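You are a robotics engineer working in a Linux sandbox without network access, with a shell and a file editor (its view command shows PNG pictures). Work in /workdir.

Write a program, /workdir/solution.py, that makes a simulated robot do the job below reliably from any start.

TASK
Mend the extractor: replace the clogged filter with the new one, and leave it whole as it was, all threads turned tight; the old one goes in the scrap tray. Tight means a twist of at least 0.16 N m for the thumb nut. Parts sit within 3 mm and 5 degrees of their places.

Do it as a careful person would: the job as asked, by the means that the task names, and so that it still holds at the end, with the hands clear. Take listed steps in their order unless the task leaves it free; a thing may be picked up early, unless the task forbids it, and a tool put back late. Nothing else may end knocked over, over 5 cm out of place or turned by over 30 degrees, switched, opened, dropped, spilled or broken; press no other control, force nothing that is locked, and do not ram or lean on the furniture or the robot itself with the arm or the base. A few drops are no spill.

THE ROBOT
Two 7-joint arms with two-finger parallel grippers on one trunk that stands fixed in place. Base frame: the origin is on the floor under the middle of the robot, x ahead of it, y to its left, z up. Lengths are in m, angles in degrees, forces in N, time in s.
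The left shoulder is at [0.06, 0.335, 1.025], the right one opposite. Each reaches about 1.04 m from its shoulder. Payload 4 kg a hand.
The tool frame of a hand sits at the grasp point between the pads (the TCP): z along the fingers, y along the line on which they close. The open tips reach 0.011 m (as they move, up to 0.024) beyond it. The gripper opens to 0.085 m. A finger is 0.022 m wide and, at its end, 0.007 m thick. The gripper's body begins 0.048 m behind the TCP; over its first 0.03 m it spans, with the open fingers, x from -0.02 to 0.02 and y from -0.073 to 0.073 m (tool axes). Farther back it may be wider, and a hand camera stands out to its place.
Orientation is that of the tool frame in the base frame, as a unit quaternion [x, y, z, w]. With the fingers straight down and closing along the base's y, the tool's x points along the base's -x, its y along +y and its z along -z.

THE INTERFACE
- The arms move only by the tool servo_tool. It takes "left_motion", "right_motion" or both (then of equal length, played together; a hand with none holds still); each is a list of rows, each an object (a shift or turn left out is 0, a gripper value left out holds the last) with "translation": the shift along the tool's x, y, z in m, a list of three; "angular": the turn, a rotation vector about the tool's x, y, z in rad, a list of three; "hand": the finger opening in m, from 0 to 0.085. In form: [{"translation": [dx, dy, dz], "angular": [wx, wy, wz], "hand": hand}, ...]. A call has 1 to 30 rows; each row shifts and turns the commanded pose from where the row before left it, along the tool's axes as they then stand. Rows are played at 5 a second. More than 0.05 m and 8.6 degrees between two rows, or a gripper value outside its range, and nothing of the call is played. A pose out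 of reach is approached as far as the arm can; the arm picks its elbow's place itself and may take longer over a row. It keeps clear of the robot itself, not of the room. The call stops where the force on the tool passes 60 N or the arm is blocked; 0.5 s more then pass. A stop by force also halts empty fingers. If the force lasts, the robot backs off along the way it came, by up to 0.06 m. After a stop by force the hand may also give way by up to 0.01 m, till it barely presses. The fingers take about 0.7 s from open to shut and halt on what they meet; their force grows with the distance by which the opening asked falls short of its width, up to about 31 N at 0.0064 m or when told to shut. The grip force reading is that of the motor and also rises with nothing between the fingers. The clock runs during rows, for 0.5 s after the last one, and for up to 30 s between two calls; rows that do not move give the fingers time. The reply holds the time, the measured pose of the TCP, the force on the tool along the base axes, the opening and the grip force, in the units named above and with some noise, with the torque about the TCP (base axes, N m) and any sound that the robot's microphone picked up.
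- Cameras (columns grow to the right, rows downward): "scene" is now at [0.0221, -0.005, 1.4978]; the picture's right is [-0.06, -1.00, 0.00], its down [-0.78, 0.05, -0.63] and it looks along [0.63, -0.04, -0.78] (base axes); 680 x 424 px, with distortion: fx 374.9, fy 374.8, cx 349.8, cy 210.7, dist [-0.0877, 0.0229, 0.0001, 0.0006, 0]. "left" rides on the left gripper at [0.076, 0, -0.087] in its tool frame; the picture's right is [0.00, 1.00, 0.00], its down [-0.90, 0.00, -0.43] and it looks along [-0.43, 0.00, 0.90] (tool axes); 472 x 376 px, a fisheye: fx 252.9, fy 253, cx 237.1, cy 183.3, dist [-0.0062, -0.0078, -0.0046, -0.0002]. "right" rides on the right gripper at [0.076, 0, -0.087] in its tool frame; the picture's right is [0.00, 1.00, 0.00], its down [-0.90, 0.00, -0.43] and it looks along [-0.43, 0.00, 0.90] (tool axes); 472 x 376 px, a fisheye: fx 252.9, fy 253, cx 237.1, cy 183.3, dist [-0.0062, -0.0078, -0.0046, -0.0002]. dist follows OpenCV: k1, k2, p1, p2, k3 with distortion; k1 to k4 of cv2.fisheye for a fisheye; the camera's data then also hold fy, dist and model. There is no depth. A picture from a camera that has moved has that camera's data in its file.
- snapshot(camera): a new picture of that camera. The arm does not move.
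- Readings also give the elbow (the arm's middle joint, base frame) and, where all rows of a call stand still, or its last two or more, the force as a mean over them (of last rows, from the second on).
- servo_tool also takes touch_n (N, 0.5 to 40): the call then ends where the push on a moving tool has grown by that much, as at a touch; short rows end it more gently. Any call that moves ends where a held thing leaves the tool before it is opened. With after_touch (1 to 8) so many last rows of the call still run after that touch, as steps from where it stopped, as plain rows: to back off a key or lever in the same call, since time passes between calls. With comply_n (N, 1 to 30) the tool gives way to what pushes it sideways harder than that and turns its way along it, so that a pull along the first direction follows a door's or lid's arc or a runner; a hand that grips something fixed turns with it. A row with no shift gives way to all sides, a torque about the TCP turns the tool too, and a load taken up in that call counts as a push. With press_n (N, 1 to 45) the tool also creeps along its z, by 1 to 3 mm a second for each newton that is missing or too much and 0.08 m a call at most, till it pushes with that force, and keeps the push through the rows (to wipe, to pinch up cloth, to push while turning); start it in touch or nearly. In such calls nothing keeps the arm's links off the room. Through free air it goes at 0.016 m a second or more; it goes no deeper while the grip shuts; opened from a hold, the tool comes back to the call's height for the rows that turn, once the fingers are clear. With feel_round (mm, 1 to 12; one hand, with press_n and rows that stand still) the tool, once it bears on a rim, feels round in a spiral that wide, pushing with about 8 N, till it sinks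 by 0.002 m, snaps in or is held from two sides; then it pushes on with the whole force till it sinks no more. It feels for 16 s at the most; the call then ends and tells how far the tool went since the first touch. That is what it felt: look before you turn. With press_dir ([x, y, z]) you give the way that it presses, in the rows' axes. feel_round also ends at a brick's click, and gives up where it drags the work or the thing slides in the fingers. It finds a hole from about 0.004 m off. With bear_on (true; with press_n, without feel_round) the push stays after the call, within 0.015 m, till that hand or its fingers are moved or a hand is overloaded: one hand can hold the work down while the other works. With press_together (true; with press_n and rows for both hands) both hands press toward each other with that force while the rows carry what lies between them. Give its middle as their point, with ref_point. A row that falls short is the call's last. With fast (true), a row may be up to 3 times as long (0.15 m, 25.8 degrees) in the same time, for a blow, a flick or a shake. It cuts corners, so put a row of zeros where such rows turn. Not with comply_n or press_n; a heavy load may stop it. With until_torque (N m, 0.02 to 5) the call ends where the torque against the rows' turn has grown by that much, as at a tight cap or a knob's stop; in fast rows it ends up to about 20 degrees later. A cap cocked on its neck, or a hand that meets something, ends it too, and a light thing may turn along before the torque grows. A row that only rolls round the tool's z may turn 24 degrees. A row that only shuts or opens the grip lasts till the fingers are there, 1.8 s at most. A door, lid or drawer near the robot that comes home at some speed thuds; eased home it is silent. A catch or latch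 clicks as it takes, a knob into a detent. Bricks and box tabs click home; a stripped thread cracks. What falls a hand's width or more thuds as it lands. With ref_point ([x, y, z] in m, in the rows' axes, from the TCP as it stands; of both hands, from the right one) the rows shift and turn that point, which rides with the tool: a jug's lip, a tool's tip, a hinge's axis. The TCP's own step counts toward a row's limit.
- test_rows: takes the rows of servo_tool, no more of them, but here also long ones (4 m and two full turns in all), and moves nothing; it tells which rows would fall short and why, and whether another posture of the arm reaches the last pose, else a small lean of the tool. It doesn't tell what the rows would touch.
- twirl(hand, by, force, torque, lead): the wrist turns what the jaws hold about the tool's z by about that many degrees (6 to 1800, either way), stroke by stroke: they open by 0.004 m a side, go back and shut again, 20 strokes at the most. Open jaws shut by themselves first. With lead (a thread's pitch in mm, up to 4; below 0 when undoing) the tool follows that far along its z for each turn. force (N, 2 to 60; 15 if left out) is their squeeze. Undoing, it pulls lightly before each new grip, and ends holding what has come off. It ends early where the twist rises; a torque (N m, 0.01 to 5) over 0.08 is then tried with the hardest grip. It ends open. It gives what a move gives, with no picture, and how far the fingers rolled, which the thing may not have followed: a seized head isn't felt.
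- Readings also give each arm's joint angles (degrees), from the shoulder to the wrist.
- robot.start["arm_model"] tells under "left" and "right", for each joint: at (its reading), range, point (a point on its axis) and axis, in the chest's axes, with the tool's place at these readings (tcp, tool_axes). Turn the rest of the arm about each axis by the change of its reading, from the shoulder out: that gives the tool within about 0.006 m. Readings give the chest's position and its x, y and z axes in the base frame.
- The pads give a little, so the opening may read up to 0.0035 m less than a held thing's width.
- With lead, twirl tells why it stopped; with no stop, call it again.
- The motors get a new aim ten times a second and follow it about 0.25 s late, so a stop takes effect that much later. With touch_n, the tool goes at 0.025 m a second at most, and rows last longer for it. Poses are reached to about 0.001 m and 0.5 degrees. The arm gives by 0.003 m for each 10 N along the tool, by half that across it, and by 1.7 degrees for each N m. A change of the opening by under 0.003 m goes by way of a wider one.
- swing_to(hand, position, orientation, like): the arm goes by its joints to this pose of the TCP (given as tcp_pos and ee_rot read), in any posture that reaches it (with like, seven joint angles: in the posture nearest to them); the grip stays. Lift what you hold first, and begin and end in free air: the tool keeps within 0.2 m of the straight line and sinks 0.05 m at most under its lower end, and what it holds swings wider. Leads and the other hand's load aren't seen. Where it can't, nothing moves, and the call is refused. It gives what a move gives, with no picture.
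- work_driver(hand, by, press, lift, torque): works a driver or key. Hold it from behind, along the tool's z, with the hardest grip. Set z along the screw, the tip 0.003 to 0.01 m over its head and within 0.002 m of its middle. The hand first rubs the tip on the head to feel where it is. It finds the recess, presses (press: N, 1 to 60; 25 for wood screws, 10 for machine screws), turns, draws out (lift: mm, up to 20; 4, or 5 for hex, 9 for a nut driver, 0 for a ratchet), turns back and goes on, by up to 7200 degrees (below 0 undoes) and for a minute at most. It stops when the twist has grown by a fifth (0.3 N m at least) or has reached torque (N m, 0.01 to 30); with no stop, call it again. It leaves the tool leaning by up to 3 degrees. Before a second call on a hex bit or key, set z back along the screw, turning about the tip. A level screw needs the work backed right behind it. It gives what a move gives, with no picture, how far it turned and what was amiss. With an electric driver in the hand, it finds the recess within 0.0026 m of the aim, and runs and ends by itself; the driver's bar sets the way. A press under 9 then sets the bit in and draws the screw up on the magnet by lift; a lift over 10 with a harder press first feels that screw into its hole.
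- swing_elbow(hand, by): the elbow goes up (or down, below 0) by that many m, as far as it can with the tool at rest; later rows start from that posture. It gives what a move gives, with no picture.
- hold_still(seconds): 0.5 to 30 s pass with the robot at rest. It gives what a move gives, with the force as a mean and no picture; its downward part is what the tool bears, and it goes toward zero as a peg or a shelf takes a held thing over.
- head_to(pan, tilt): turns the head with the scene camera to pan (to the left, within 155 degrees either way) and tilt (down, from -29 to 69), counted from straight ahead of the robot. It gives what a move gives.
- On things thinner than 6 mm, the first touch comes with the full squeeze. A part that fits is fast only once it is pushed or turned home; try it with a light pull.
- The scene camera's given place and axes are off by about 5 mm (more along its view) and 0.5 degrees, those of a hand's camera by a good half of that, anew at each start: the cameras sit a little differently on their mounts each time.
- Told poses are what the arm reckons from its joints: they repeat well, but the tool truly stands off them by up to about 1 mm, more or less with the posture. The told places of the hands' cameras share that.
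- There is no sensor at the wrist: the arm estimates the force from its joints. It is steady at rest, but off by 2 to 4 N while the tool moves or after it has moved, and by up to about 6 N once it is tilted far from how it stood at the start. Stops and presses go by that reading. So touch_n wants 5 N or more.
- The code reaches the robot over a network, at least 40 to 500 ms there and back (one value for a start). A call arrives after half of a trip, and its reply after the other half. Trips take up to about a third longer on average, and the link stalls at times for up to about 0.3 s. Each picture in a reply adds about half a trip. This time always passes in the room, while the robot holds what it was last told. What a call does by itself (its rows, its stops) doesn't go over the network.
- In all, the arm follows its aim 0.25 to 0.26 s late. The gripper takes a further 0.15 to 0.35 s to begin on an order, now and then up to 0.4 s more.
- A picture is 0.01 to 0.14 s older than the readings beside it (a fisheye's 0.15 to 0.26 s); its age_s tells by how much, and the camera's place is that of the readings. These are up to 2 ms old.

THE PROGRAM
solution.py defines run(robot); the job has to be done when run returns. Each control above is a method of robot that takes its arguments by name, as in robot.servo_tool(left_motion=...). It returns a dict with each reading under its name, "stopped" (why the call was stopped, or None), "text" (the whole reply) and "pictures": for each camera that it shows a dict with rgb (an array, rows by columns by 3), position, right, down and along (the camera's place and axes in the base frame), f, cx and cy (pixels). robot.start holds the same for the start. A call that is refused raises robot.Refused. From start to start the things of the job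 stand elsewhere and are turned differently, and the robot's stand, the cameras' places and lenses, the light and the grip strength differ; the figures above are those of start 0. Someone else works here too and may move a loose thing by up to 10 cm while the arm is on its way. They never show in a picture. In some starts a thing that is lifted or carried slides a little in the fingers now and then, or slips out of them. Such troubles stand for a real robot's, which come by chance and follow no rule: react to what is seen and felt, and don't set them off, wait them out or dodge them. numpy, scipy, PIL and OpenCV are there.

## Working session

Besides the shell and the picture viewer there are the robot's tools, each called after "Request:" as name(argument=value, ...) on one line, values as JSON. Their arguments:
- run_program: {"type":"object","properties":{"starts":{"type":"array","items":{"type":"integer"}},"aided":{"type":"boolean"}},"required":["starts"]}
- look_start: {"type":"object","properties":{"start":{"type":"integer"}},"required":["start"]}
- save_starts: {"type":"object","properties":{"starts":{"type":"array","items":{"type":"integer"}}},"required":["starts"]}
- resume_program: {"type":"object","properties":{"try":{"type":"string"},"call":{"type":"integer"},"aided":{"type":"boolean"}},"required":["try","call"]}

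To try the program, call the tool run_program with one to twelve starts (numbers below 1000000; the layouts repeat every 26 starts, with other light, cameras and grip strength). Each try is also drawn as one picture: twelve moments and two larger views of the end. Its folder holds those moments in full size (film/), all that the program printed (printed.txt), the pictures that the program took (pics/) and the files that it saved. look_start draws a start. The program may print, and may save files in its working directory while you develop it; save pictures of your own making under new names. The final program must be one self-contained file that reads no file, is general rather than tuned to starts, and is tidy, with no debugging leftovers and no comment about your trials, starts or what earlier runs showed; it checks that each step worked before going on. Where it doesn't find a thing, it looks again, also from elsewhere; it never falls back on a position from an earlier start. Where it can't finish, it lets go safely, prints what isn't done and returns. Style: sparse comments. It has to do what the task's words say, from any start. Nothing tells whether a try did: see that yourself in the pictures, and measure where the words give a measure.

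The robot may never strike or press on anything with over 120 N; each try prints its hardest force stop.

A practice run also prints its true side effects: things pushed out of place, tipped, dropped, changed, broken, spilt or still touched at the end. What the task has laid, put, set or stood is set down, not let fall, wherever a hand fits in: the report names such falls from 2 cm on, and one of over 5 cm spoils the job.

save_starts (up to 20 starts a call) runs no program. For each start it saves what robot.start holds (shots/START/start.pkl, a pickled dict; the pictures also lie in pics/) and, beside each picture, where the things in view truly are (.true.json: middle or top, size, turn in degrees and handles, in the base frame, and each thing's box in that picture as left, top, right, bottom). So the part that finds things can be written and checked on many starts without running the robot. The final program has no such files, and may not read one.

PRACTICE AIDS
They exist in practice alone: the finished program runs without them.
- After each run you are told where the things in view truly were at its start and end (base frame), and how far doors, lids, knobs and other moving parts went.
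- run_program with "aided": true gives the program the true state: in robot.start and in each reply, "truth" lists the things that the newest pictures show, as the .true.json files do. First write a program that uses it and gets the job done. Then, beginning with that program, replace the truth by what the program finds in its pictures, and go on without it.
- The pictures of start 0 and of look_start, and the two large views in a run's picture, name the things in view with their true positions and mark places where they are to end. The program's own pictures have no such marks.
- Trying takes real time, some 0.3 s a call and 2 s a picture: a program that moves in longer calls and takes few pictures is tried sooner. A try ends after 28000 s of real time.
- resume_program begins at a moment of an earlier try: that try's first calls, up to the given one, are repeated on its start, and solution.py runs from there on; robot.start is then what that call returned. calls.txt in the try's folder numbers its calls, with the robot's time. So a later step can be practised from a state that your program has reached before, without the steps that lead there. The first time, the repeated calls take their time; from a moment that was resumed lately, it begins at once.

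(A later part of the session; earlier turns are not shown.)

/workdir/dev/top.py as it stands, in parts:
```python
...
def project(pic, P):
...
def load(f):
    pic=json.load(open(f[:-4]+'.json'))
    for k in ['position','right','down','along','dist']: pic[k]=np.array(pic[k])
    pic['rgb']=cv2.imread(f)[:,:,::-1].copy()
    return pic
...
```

Request:
resume_program(try="008_start0", call=238, aided=true)

```text
start 0: the program ran to its end; ended at 664 s after 60 calls; force stops 0; side effects: fx nut1 is still touched; picture: runs/009_start0/film.png
truly, at the start (base frame, m): new filter middle [0.57, -0.232, 0.752], turned 46.0 degrees; filter guard middle [0.648, 0.045, 0.83], turned -90.0 degrees; thumb nut middle [0.648, 0.118, 0.831], turned -90.0 degrees; thumb nut middle [0.648, -0.028, 0.831], turned -90.0 degrees; clogged filter middle [0.648, 0.045, 0.804], turned -90.0 degrees; scrap top [0.607, 0.272, 0.744], turned -86.0 degrees; scrap tray middle [0.607, 0.272, 0.755], turned -86.0 degrees; pink mailer left inner wall middle [0.598, -0.39, 0.741], turned to -0.0 degrees (shut 90.0, open 0.0); fume extractor middle [0.648, 0.045, 0.787], turned -90.0 degrees; pink mailer left front ear middle [0.52, -0.459, 0.741], turned to -0.0 degrees (shut 90.0, open 0.0); pink mailer left wall top middle [0.598, -0.42, 0.741], turned to -0.0 degrees (shut 90.0, open 0.0)
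truly, at the end (base frame, m): new filter middle [0.649, 0.045, 0.804], turned 90.0 degrees; filter guard middle [0.648, 0.044, 0.83], turned -90.0 degrees; thumb nut middle [0.519, 0.109, 0.749], turned 24.0 degrees; thumb nut middle [0.649, -0.028, 0.831], turned -17.0 degrees; clogged filter middle [0.606, 0.272, 0.756], turned -86.0 degrees; scrap top [0.607, 0.272, 0.744], turned -86.0 degrees; fume extractor middle [0.649, 0.045, 0.787], turned -90.0 degrees; leaflet middle [0.951, -0.065, 0.873], turned -77.0 degrees; scrap tray middle [0.607, 0.272, 0.755], turned -86.0 degrees; green lead middle [0.523, 0.522, 0.742]; red lead middle [0.623, 0.522, 0.742]; pink mailer left inner wall middle [0.598, -0.39, 0.741], turned to -0.0 degrees (shut 90.0, open 0.0); green plug middle [0.501, 0.644, 0.746], turned -86.0 degrees; green plug middle [0.545, 0.644, 0.746], turned -98.0 degrees; pink mailer left wall top middle [0.598, -0.42, 0.741], turned to -0.0 degrees (shut 90.0, open 0.0); red plug middle [0.601, 0.644, 0.746], turned -82.0 degrees
truly, parts that move: pink mailer left inner wall turns from 90 (shut) to 0 (open) degrees: -0 at the start, -0 to -0 on the way, -0 at the end; pink mailer left front ear turns from 90 (shut) to 0 (open) degrees: -0 at the start, -0 to -0 on the way, -0 at the end; pink mailer left wall top turns from 90 (shut) to 0 (open) degrees: -0 at the start, -0 to -0 on the way, -0 at the end; pink mailer left outer wall turns from 90 (shut) to 0 (open) degrees: -0 at the start, -0 to -0 on the way, -0 at the end; pink mailer left back ear turns from 90 (shut) to 0 (open) degrees: 0 at the start, 0 to 0 on the way, 0 at the end; pink mailer left lid wing turns from 90 (shut) to 0 (open) degrees: 0 at the start, 0 to 0 on the way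, 0 at the end; pink mailer front wall turns from 90 (shut) to 0 (open) degrees: 0 at the start, 0 to 0 on the way, 0 at the end
, 0.749] 24.0 0; thumb nut [0.649, -0.028, 0.831] -23.0 0; fume extractor [0.649, 0.045, 0.787] -90.0 0
grip [0.6489, -0.0288, 0.8275]  f [-0.8, 0.0, 1.1] tz 0.04 gap 0.0252 t 637.7  
roll 2 q7 80 q3 -7 [0.6489, -0.0287, 0.8275]  f [0.8, 0.3, 0.5] tz 0.26 gap 0.0252 t 638.9  
roll 2 q7 79 q3 -7 [0.6488, -0.0286, 0.8274]  f [1.9, 0.4, -0.9] tz 0.37 gap 0.0252 t 639.9  
roll 2 q7 77 q3 -6 [0.6488, -0.0285, 0.8274]  f [2.1, -0.5, -0.1] tz 0.32 gap 0.0252 t 641.1  
roll 2 q7 75 q3 -6 [0.6488, -0.0285, 0.8274]  f [1.3, -0.4, 0.7] tz 0.35 gap 0.0252 t 642.1  
roll 2 q7 73 q3 -6 [0.6488, -0.0286, 0.8274]  f [1.0, 0.3, -0.8] tz 0.31 gap 0.0252 t 643.2  
roll 2 q7 71 q3 -5 [0.6485, -0.0286, 0.8275]  f [-0.7, 0.0, -0.9] tz 0.42 gap 0.0252 t 644.4  
roll 2 q7 70 q3 -5 [0.6485, -0.0285, 0.8275]  f [1.0, -0.2, -1.5] tz 0.45 gap 0.0255 t 645.5  
roll 2 q7 67 q3 -4 [0.6485, -0.0284, 0.8275]  f [1.9, 1.2, -0.9] tz 0.2 gap 0.0255 t 646.6  
roll 2 q7 65 q3 -4 [0.6485, -0.0284, 0.8274]  f [0.5, 0.2, 0.7] tz 0.32 gap 0.0255 t 647.7  
roll 2 q7 64 q3 -4 [0.6485, -0.0284, 0.8274]  f [1.5, 0.7, -0.4] tz 0.23 gap 0.0255 t 648.8  
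    thumb nut [0.519, 0.109, 0.749] 24.0 0; thumb nut [0.649, -0.028, 0.831] -34.0 0; fume extractor [0.649, 0.045, 0.787] -90.0 0
grip [0.6485, -0.0284, 0.8275]  f [2.1, -0.2, -0.1] tz -0.04 gap 0.0357 t 650.9  
grip [0.6485, -0.0284, 0.8274]  f [2.7, 0.0, 0.0] tz 0.05 gap 0.0259 t 652.4  
roll -3 q7 65 q3 -4 [0.6485, -0.0284, 0.8274]  f [0.8, 0.0, 0.9] tz -0.13 gap 0.0255 t 653.5  
roll -3 q7 68 q3 -5 [0.6485, -0.0283, 0.8274]  f [0.7, 0.1, 1.5] tz 0.03 gap 0.0255 t 654.6  
roll -3 q7 71 q3 -5 [0.6486, -0.0288, 0.8274]  f [0.5, 1.3, -0.3] tz -0.18 gap 0.0252 t 655.7  
roll -3 q7 73 q3 -6 [0.6487, -0.0292, 0.8274]  f [0.2, 0.8, 0.6] tz -0.15 gap 0.0252 t 656.8  
roll -3 q7 76 q3 -7 [0.6487, -0.029, 0.8274]  f [-1.4, 0.7, 0.2] tz -0.3 gap 0.0252 t 657.9  
roll -3 q7 79 q3 -7 [0.6487, -0.029, 0.8273]  f [-0.9, 0.2, 0.4] tz -0.29 gap 0.0252 t 659.0  
roll -3 q7 82 q3 -8 [0.6488, -0.029, 0.8273]  f [0.2, -0.4, -1.5] tz -0.24 gap 0.0252 t 660.1  
roll -3 q7 85 q3 -8 [0.6488, -0.029, 0.8273]  f [0.8, -0.5, -1.0] tz -0.09 gap 0.0252 t 661.2  
roll -3 q7 88 q3 -9 [0.6488, -0.0289, 0.8273]  f [1.1, 0.1, 0.6] tz -0.25 gap 0.0252 t 662.3  
roll -3 q7 90 q3 -10 [0.6489, -0.0289, 0.8273]  f [-1.2, 0.2, 1.0] tz -0.11 gap 0.0252 t 663.4  
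    thumb nut [0.519, 0.109, 0.749] 24.0 0; thumb nut [0.649, -0.028, 0.831] -17.0 0; fume extractor [0.649, 0.045, 0.787] -90.0 0
```

```bash
cd /workdir; D=$(ls -d runs/* | tail -1); cat $D/printed.txt | cut -c1-300; tail -1 $D/calls.txt
```

```text
roll 130 q7 -47 q3 54 [0.6487, -0.0281, 0.8338]  f [-0.7, -0.8, 1.4] tz -0.01 gap 0.0259 t 511.8  
    thumb nut [0.519, 0.109, 0.749] 24.0 0; thumb nut [0.649, -0.028, 0.837] -126.0 0
go [0.6488, -0.028, 0.8338] [0.0, 0.1, -3.0] f [1.3, 0.5, -4.5] tz -0.04 gap 0.0259 t 513.7  
    thumb nut [0.519, 0.109, 0.749] 24.0 0; thumb nut [0.649, -0.028, 0.837] -126.0 0
go [0.6487, -0.0281, 0.8338] [-0.1, -0.0, 0.5] f [0.4, -0.9, -6.7] tz 0.03 gap 0.0259 t 515.6  
roll -220 q7 135 q3 -49 [0.649, -0.0287, 0.8358]  f [0.5, -0.6, 0.2] tz 0.06 gap 0.036 t 521.3  
roll 220 q7 -49 q3 47 [0.6483, -0.0279, 0.8351]  f [-0.4, -0.7, -0.1] tz 0.07 gap 0.0255 t 526.2  
    thumb nut [0.519, 0.109, 0.749] 24.0 0; thumb nut [0.649, -0.028, 0.836] 14.0 0; fume extractor [0.649, 0.045, 0.787] -90.0 0
roll -220 q7 135 q3 -50 [0.6485, -0.0282, 0.8352]  f [0.1, 0.3, -0.3] tz 0.11 gap 0.0357 t 531.7  
roll 220 q7 -48 q3 51 [0.6487, -0.0283, 0.8341]  f [0.8, -0.3, 2.2] tz 0.01 gap 0.0252 t 536.6  
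roll -220 q7 133 q3 -56 [0.6493, -0.0288, 0.834]  f [0.9, -0.2, 0.8] tz -0.1 gap 0.0364 t 541.6  
roll 220 q7 -48 q3 53 [0.6483, -0.0275, 0.8335]  f [-2.3, -1.7, 2.1] tz -0.01 gap 0.0259 t 547.1  
roll -220 q7 134 q3 -52 [0.6488, -0.0283, 0.8324]  f [1.1, 0.2, 1.4] tz -0.01 gap 0.036 t 552.6  
roll 220 q7 -49 q3 48 [0.6484, -0.0278, 0.832]  f [-0.4, -0.7, 3.6] tz -0.03 gap 0.0255 t 557.4  
roll -220 q7 132 q3 -57 [0.6492, -0.0283, 0.832]  f [0.3, 0.9, 0.8] tz 0.02 gap 0.0357 t 562.3  
roll 220 q7 -49 q3 50 [0.6482, -0.0277, 0.8308]  f [-2.6, -1.2, -0.5] tz 0.02 gap 0.0252 t 567.2  
    thumb nut [0.519, 0.109, 0.749] 24.0 0; thumb nut [0.649, -0.028, 0.834] -146.0 0; fume extractor [0.649, 0.045, 0.787] -90.0 0
roll -220 q7 134 q3 -51 [0.6487, -0.0284, 0.8303]  f [0.1, -0.1, -0.1] tz 0.03 gap 0.0364 t 572.7  
roll 220 q7 -48 q3 50 [0.6484, -0.0278, 0.8299]  f [-0.7, -0.7, 1.6] tz -0.11 gap 0.0259 t 577.7  
roll -220 q7 134 q3 -51 [0.649, -0.0286, 0.8293]  f [1.1, -0.6, 0.6] tz 0.04 gap 0.036 t 582.9  
roll 220 q7 -48 q3 51 [0.6485, -0.0279, 0.8287]  f [0.1, 0.0, -0.2] tz -0.02 gap 0.0255 t 588.6  
roll -220 q7 135 q3 -49 [0.6491, -0.0282, 0.8292]  f [0.7, -0.8, -0.1] tz 0.03 gap 0.0357 t 594.6  
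roll 220 q7 -48 q3 49 [0.6484, -0.0278, 0.8286]  f [0.2, 0.5, -0.2] tz 0.04 gap 0.0252 t 599.7  
    thumb nut [0.519, 0.109, 0.749] 24.0 0; thumb nut [0.649, -0.028, 0.832] -86.0 0; fume extractor [0.649, 0.045, 0.787] -90.0 0
roll -220 q7 133 q3 -54 [0.649, -0.0285, 0.8283]  f [1.2, 1.2, -0.4] tz 0.02 gap 0.0364 t 605.1  
roll 220 q7 -48 q3 51 [0.6486, -0.0282, 0.8276]  f [-0.5, -2.2, 0.5] tz -0.04 gap 0.0259 t 609.9  
    thumb nut [0.519, 0.109, 0.749] 24.0 0; thumb nut [0.649, -0.028, 0.831] 54.0 0; fume extractor [0.649, 0.045, 0.787] -90.0 0
roll -220 q7 133 q3 -56 [0.6491, -0.0285, 0.827]  f [1.3, 1.0, -0.8] tz 0.04 gap 0.036 t 615.4  
roll 220 q7 83 q3 -7 [0.6485, -0.028, 0.8277]  f [-0.6, 1.6, -0.3] tz -0.27 gap 0.0252 t 618.7 stopped in row 6 (right hand): the torque grew by the amount asked; th 
    thumb nut [0.519, 0.109, 0.749] 24.0 0; thumb nut [0.649, -0.028, 0.831] -22.0 0; fume extractor [0.649, 0.045, 0.787] -90.0 0
hold [0.6485, -0.028, 0.8277]  f [0.2, 3.0, 0.0] tz 0.05 gap 0.0252 t 621.2  
grip [0.6492, -0.029, 0.8276]  f [1.6, 0.4, 0.4] tz -0.01 gap 0.0364 t 622.7  
    thumb nut [0.519, 0.109, 0.749] 24.0 0; thumb nut [0.649, -0.028, 0.831] -22.0 0; fume extractor [0.649, 0.045, 0.787] -90.0 0
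twirl [0.6489, -0.0287, 0.8274]  f [0.2, 0.4, 0.3] tz -0.09 gap 0.0385 t 635.6 the twist at the wrist rose to the torque asked for [('fingers rolled', 1.0), ('strokes', 2)]
the twist at the wrist rose to the torque asked for
    thumb nut [0.519, 0.109, 0.749] 24.0 0; thumb nut [0.649, -0.028, 0.831] -23.0 0; fume extractor [0.649, 0.045, 0.787] -90.0 0
grip [0.6489, -0.0288, 0.8275]  f [-0.8, 0.0, 1.1] tz 0.04 gap 0.0252 t 637.7  
roll 2 q7 80 q3 -7 [0.6489, -0.0287, 0.8275]  f [0.8, 0.3, 0.5] tz 0.26 gap 0.0252 t 638.9  
roll 2 q7 79 q3 -7 [0.6488, -0.0286, 0.8274]  f [1.9, 0.4, -0.9] tz 0.37 gap 0.0252 t 639.9  
roll 2 q7 77 q3 -6 [0.6488, -0.0285, 0.8274]  f [2.1, -0.5, -0.1] tz 0.32 gap 0.0252 t 641.1  
roll 2 q7 75 q3 -6 [0.6488, -0.0285, 0.8274]  f [1.3, -0.4, 0.7] tz 0.35 gap 0.0252 t 642.1  
roll 2 q7 73 q3 -6 [0.6488, -0.0286, 0.8274]  f [1.0, 0.3, -0.8] tz 0.31 gap 0.0252 t 643.2  
roll 2 q7 71 q3 -5 [0.6485, -0.0286, 0.8275]  f [-0.7, 0.0, -0.9] tz 0.42 gap 0.0252 t 644.4  
roll 2 q7 70 q3 -5 [0.6485, -0.0285, 0.8275]  f [1.0, -0.2, -1.5] tz 0.45 gap 0.0255 t 645.5  
roll 2 q7 67 q3 -4 [0.6485, -0.0284, 0.8275]  f [1.9, 1.2, -0.9] tz 0.2 gap 0.0255 t 646.6  
roll 2 q7 65 q3 -4 [0.6485, -0.0284, 0.8274]  f [0.5, 0.2, 0.7] tz 0.32 gap 0.0255 t 647.7  
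roll 2 q7 64 q3 -4 [0.6485, -0.0284, 0.8274]  f [1.5, 0.7, -0.4] tz 0.23 gap 0.0255 t 648.8  
    thumb nut [0.519, 0.109, 0.749] 24.0 0; thumb nut [0.649, -0.028, 0.831] -34.0 0; fume extractor [0.649, 0.045, 0.787] -90.0 0
grip [0.6485, -0.0284, 0.8275]  f [2.1, -0.2, -0.1] tz -0.04 gap 0.0357 t 650.9  
grip [0.6485, -0.0284, 0.8274]  f [2.7, 0.0, 0.0] tz 0.05 gap 0.0259 t 652.4  
roll -3 q7 65 q3 -4 [0.6485, -0.0284, 0.8274]  f [0.8, 0.0, 0.9] tz -0.13 gap 0.0255 t 653.5  
roll -3 q7 68 q3 -5 [0.6485, -0.0283, 0.8274]  f [0.7, 0.1, 1.5] tz 0.03 gap 0.0255 t 654.6  
roll -3 q7 71 q3 -5 [0.6486, -0.0288, 0.8274]  f [0.5, 1.3, -0.3] tz -0.18 gap 0.0252 t 655.7  
roll -3 q7 73 q3 -6 [0.6487, -0.0292, 0.8274]  f [0.2, 0.8, 0.6] tz -0.15 gap 0.0252 t 656.8  
roll -3 q7 76 q3 -7 [0.6487, -0.029, 0.8274]  f [-1.4, 0.7, 0.2] tz -0.3 gap 0.0252 t 657.9  
roll -3 q7 79 q3 -7 [0.6487, -0.029, 0.8273]  f [-0.9, 0.2, 0.4] tz -0.29 gap 0.0252 t 659.0  
roll -3 q7 82 q3 -8 [0.6488, -0.029, 0.8273]  f [0.2, -0.4, -1.5] tz -0.24 gap 0.0252 t 660.1  
roll -3 q7 85 q3 -8 [0.6488, -0.029, 0.8273]  f [0.8, -0.5, -1.0] tz -0.09 gap 0.0252 t 661.2  
roll -3 q7 88 q3 -9 [0.6488, -0.0289, 0.8273]  f [1.1, 0.1, 0.6] tz -0.25 gap 0.0252 t 662.3  
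roll -3 q7 90 q3 -10 [0.6489, -0.0289, 0.8273]  f [-1.2, 0.2, 1.0] tz -0.11 gap 0.0252 t 663.4  
    thumb nut [0.519, 0.109, 0.749] 24.0 0; thumb nut [0.649, -0.028, 0.831] -17.0 0; fume extractor [0.649, 0.045, 0.787] -90.0 0
298 663.8 s snapshot
```

View /workdir/dev/m.png

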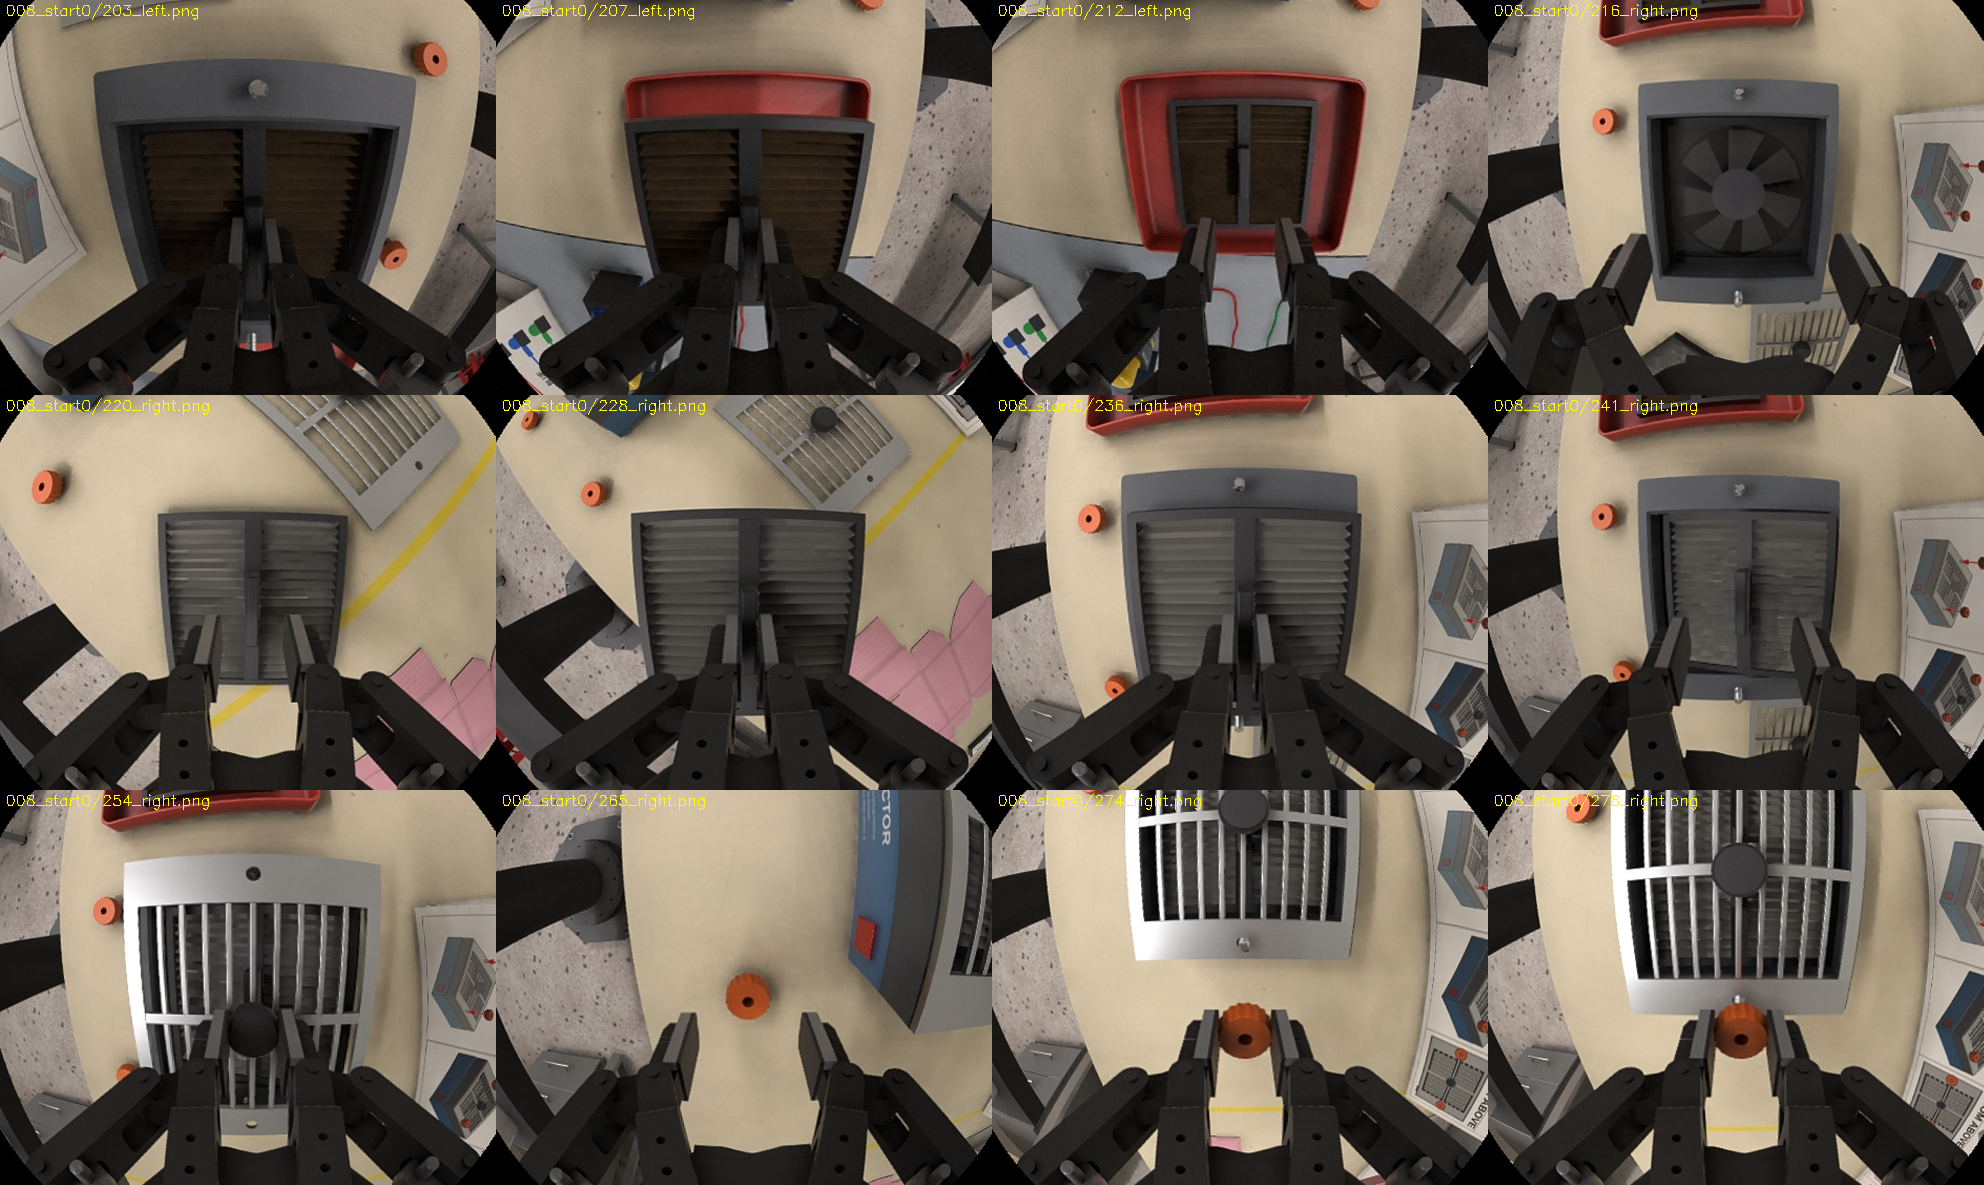

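```bash
cd /workdir; cat > dev/col.py <<'E'
import sys; sys.path.insert(0,'dev')
from top import *
np.set_printoptions(precision=2,suppress=True,linewidth=200)
S={}
for i in range(26):
    s=pickle.load(open(f'shots/{i}/start.pkl','rb'))
    T={}
    for c in ['scene','left','right']:
        for t in json.load(open(f'shots/{i}/pics/000_{c}.true.json'))['things']: T[t['name']]=t
    g=np.array(T['filter guard']['centre'])
    for c in ['scene','right']:
        pic=s['pictures'][c]
        def col(P,r=1):
            u,v=np.round(project(pic,P)).astype(int)
            if not(r<=u<pic['rgb'].shape[1]-r and r<=v<pic['rgb'].shape[0]-r): return np.full(3,np.nan)
            return np.median(pic['rgb'][v-r:v+r+1,u-r:u+r+1].reshape(-1,3),0)
        tab=col([g[0]-0.16,g[1]-0.05,0.74],3)
        S.setdefault((c,'table'),[]).append(tab)
        def add(n,v): S.setdefault((c,n),[]).append(v/tab)
        if c=='scene':
            u,v=np.round(project(pic,g+[0,-0.073,0.005])).astype(int)
            w=pic['rgb'][v-7:v+8,u-7:u+8].reshape(-1,3).astype(float); k=np.argsort(w[:,2]-w[:,0])[:25]; add('nut',np.median(w[k],0))
            if 'scrap tray' in T: add('tray',col(np.array(T['scrap tray']['centre'])+[-0.03,0,-0.01],2))
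            add('floor',col([g[0]-0.28,g[1],0.74],4))
            add('mailer',col([g[0]-0.05,g[1]-0.52,0.74],2))
            add('blue',col([g[0]-0.068,g[1]-0.02,0.752],1))
        f=T['new filter']; a=np.radians(f['yaw']); 
        add('pleat',col(np.array(f['centre'])+[-0.03*np.sin(a),0.03*np.cos(a),0],2))
for k,v in S.items():
    v=np.array(v); print(k,'med',np.nanmedian(v,0),'min',np.nanmin(v,0),'max',np.nanmax(v,0),'| g/r',np.nanpercentile(v[:,1]/v[:,0],[0,10,50,90,100]),'b/r',np.nanpercentile(v[:,2]/v[:,0],[0,10,50,90,100]))
    if k[1] in('nut','tray'): print('   (g-b)/(r-b)',np.nanpercentile((v[:,1]-v[:,2])/(v[:,0]-v[:,2]),[0,10,50,90,100]))
for i in range(0,26,3):
    s=pickle.load(open(f'shots/{i}/start.pkl','rb'))
    from scipy.spatial.transform import Rotation as Rot
    p=s['pictures']['right']; R=Rot.from_quat(s['right_ee_rot'])
    print(i,[ (c,s['pictures'][c]['rgb'].shape[:2],s['pictures'][c]['f'],s['pictures'][c]['model']) for c in ('scene','right')], R.inv().apply(p['position']-s['right_tcp_pos'])*1000, R.inv().apply(p['along'])*1000)
E
python3 dev/col.py
```

```text
('scene', 'table') med [172.5 155.  131.5] min [139. 134. 112.] max [211. 187. 161.] | g/r [0.86 0.89 0.92 0.96 0.98] b/r [0.71 0.72 0.77 0.86 0.92]
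('scene', 'nut') med [0.92 0.46 0.26] min [0.72 0.37 0.23] max [0.99 0.53 0.33] | g/r [0.49 0.49 0.51 0.53 0.54] b/r [0.25 0.27 0.29 0.31 0.33]
   (g-b)/(r-b) [0.28 0.3  0.31 0.32 0.32]
('scene', 'tray') med [0.9  0.36 0.38] min [0.79 0.32 0.33] max [0.93 0.39 0.41] | g/r [0.38 0.4  0.41 0.42 0.43] b/r [0.4  0.42 0.43 0.44 0.45]
   (g-b)/(r-b) [-0.06 -0.05 -0.03 -0.02 -0.  ]
('scene', 'floor') med [0.62 0.62 0.69] min [0.58 0.57 0.64] max [0.74 0.74 0.82] | g/r [0.98 0.98 0.99 1.   1.01] b/r [1.07 1.08 1.1  1.12 1.13]
('scene', 'mailer') med [0.91 0.71 0.87] min [0.82 0.64 0.77] max [1.04 0.81 1.02] | g/r [0.74 0.76 0.78 0.8  0.8 ] b/r [0.94 0.94 0.96 0.98 0.98]
('scene', 'blue') med [0.35 0.48 0.68] min [0.27 0.4  0.59] max [0.72 0.72 0.87] | g/r [0.99 1.   1.4  1.51 1.59] b/r [0.98 1.02 2.08 2.36 2.44]
('scene', 'pleat') med [0.47 0.49 0.56] min [0.25 0.26 0.29] max [0.66 0.69 0.79] | g/r [1.02 1.04 1.05 1.06 1.06] b/r [1.18 1.19 1.2  1.23 1.24]
('right', 'table') med [195.5 181.5 160. ] min [155. 148. 128.] max [255. 255. 211.] | g/r [0.85 0.9  0.93 0.98 1.  ] b/r [0.68 0.75 0.79 0.88 0.9 ]
('right', 'pleat') med [0.45 0.48 0.54] min [0.3  0.32 0.35] max [0.71 0.67 0.77] | g/r [0.94 1.03 1.05 1.05 1.07] b/r [1.06 1.17 1.18 1.2  1.22]
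0 [('scene', (424, 680), 374.9, 'radial'), ('right', (376, 472), 252.9, 'fisheye')] [ 76.8    0.67 -87.  ] [-429.9     0.29  902.9 ]
3 [('scene', (424, 680), 358.6, 'radial'), ('right', (376, 472), 252.9, 'fisheye')] [ 76.73  -0.35 -86.75] [-430.49    0.86  902.56]
6 [('scene', (424, 680), 332.2, 'radial'), ('right', (376, 472), 252.9, 'fisheye')] [ 76.1    0.55 -86.8 ] [-431.5     0.76  902.1 ]
9 [('scene', (424, 680), 375.5, 'radial'), ('right', (376, 472), 252.9, 'fisheye')] [ 75.53   0.05 -86.85] [-431.      0.26  902.36]
12 [('scene', (424, 680), 292.3, 'radial'), ('right', (376, 472), 252.9, 'fisheye')] [ 75.2   0.2 -86.9] [-429.8    1.4  902.9]
15 [('scene', (424, 680), 338.9, 'radial'), ('right', (376, 472), 252.9, 'fisheye')] [ 76.73   0.42 -87.15] [-430.3    -2.54  902.66]
18 [('scene', (424, 680), 312.9, 'radial'), ('right', (376, 472), 252.9, 'fisheye')] [ 76.03  -0.55 -86.85] [-431.1     0.36  902.36]
21 [('scene', (424, 680), 296.1, 'radial'), ('right', (376, 472), 252.9, 'fisheye')] [ 76.02  -1.05 -87.05] [-430.3     0.26  902.76]
24 [('scene', (424, 680), 363.8, 'radial'), ('right', (376, 472), 252.9, 'fisheye')] [ 77.     0.35 -87.  ] [-429.2     1.66  903.3 ]
```

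```bash
cd /workdir; cat > dev/mnt.py <<'E'
import sys,re,glob; sys.path.insert(0,'dev')
from top import *
from scipy.spatial.transform import Rotation as Rot
np.set_printoptions(precision=2,suppress=True,linewidth=200)
L=[l for l in open('runs/003_start0/printed.txt') if l.startswith('go')][1:]
P=sorted(glob.glob('runs/003_start0/pics/*right.png'))[1:]
for l,f in zip(L,P):
    p=np.array(re.search(r'-> \[(.*?)\]',l).group(1).split(),float); pic=load(f)
    C=np.stack([pic['right'],pic['down'],pic['along']],1)
    s,c=0.4305,np.sqrt(1-0.4305**2)
    M=np.array([[0,-c,-s],[1,0,0],[0,-s,c]])
    R=C@M.T
    print(R.T@(pic['position']-p)*1000)
for i in range(0,8):
    s=pickle.load(open(f'shots/{i}/start.pkl','rb'))
    for side in ('left','right'):
        pic=s['pictures'][side]; C=np.stack([pic['right'],pic['down'],pic['along']],1); R=C@M.T
        print(i,side,R.T@(pic['position']-s[side+'_tcp_pos'])*1000, np.degrees((Rot.from_matrix(R).inv()*Rot.from_quat(s[side+'_ee_rot'])).as_rotvec()), pic['f'],pic['cx'],pic['cy'],pic['dist'])
E
python3 dev/mnt.py
```

```text
[ 77.18   0.44 -87.02]
[ 76.65   0.93 -86.32]
[ 77.21  -0.2  -86.97]
[ 77.03   0.56 -86.43]
[ 76.94   0.67 -87.  ]
[ 76.72  -0.24 -86.15]
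[ 77.89  -0.07 -85.67]
[ 76.46   1.26 -86.94]
[ 77.16   0.74 -86.94]
[ 77.06   0.58 -87.39]
[ 77.12   0.89 -87.39]
[ 76.45  -0.22 -86.89]
0 left [ 76.84   0.14 -87.08] [0.01 0.02 0.1 ] 252.9 237.1 183.3 [-0.01 -0.01 -0.   -0.  ]
0 right [ 76.86   0.73 -86.95] [-0.   -0.04  0.04] 252.9 237.1 183.3 [-0.01 -0.01 -0.   -0.  ]
1 left [ 76.33  -0.19 -87.1 ] [-0.    0.08 -0.03] 252.9 237.1 183.3 [-0.01 -0.01 -0.   -0.  ]
1 right [ 77.09   0.21 -86.91] [ 0.04 -0.04 -0.  ] 252.9 237.1 183.3 [-0.01 -0.01 -0.   -0.  ]
2 left [ 76.21  -0.53 -86.89] [ 0.04 -0.01  0.01] 252.9 237.1 183.3 [-0.01 -0.01 -0.   -0.  ]
2 right [ 76.38  -1.05 -86.6 ] [-0.06 -0.04 -0.02] 252.9 237.1 183.3 [-0.01 -0.01 -0.   -0.  ]
3 left [ 76.42  -0.39 -87.29] [ 0.08 -0.01 -0.09] 252.9 237.1 183.3 [-0.01 -0.01 -0.   -0.  ]
3 right [ 76.72  -0.3  -86.75] [ 0.08  0.   -0.05] 252.9 237.1 183.3 [-0.01 -0.01 -0.   -0.  ]
4 left [ 76.8   -0.36 -86.91] [ 0.01  0.   -0.06] 252.9 237.1 183.3 [-0.01 -0.01 -0.   -0.  ]
4 right [ 77.01  -0.57 -86.89] [0.03 0.06 0.02] 252.9 237.1 183.3 [-0.01 -0.01 -0.   -0.  ]
5 left [ 75.91   0.12 -87.49] [-0.08  0.06 -0.04] 252.9 237.1 183.3 [-0.01 -0.01 -0.   -0.  ]
5 right [ 75.34  -0.28 -86.83] [0.   0.06 0.01] 252.9 237.1 183.3 [-0.01 -0.01 -0.   -0.  ]
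6 left [ 76.33   0.61 -87.17] [ 0.   -0.02  0.04] 252.9 237.1 183.3 [-0.01 -0.01 -0.   -0.  ]
6 right [ 76.     0.67 -86.88] [0.02 0.06 0.06] 252.9 237.1 183.3 [-0.01 -0.01 -0.   -0.  ]
7 left [ 76.73  -0.14 -86.88] [-0.1  -0.16 -0.06] 252.9 237.1 183.3 [-0.01 -0.01 -0.   -0.  ]
7 right [ 77.14   0.02 -86.48] [-0.2  -0.09 -0.12] 252.9 237.1 183.3 [-0.01 -0.01 -0.   -0.  ]
```

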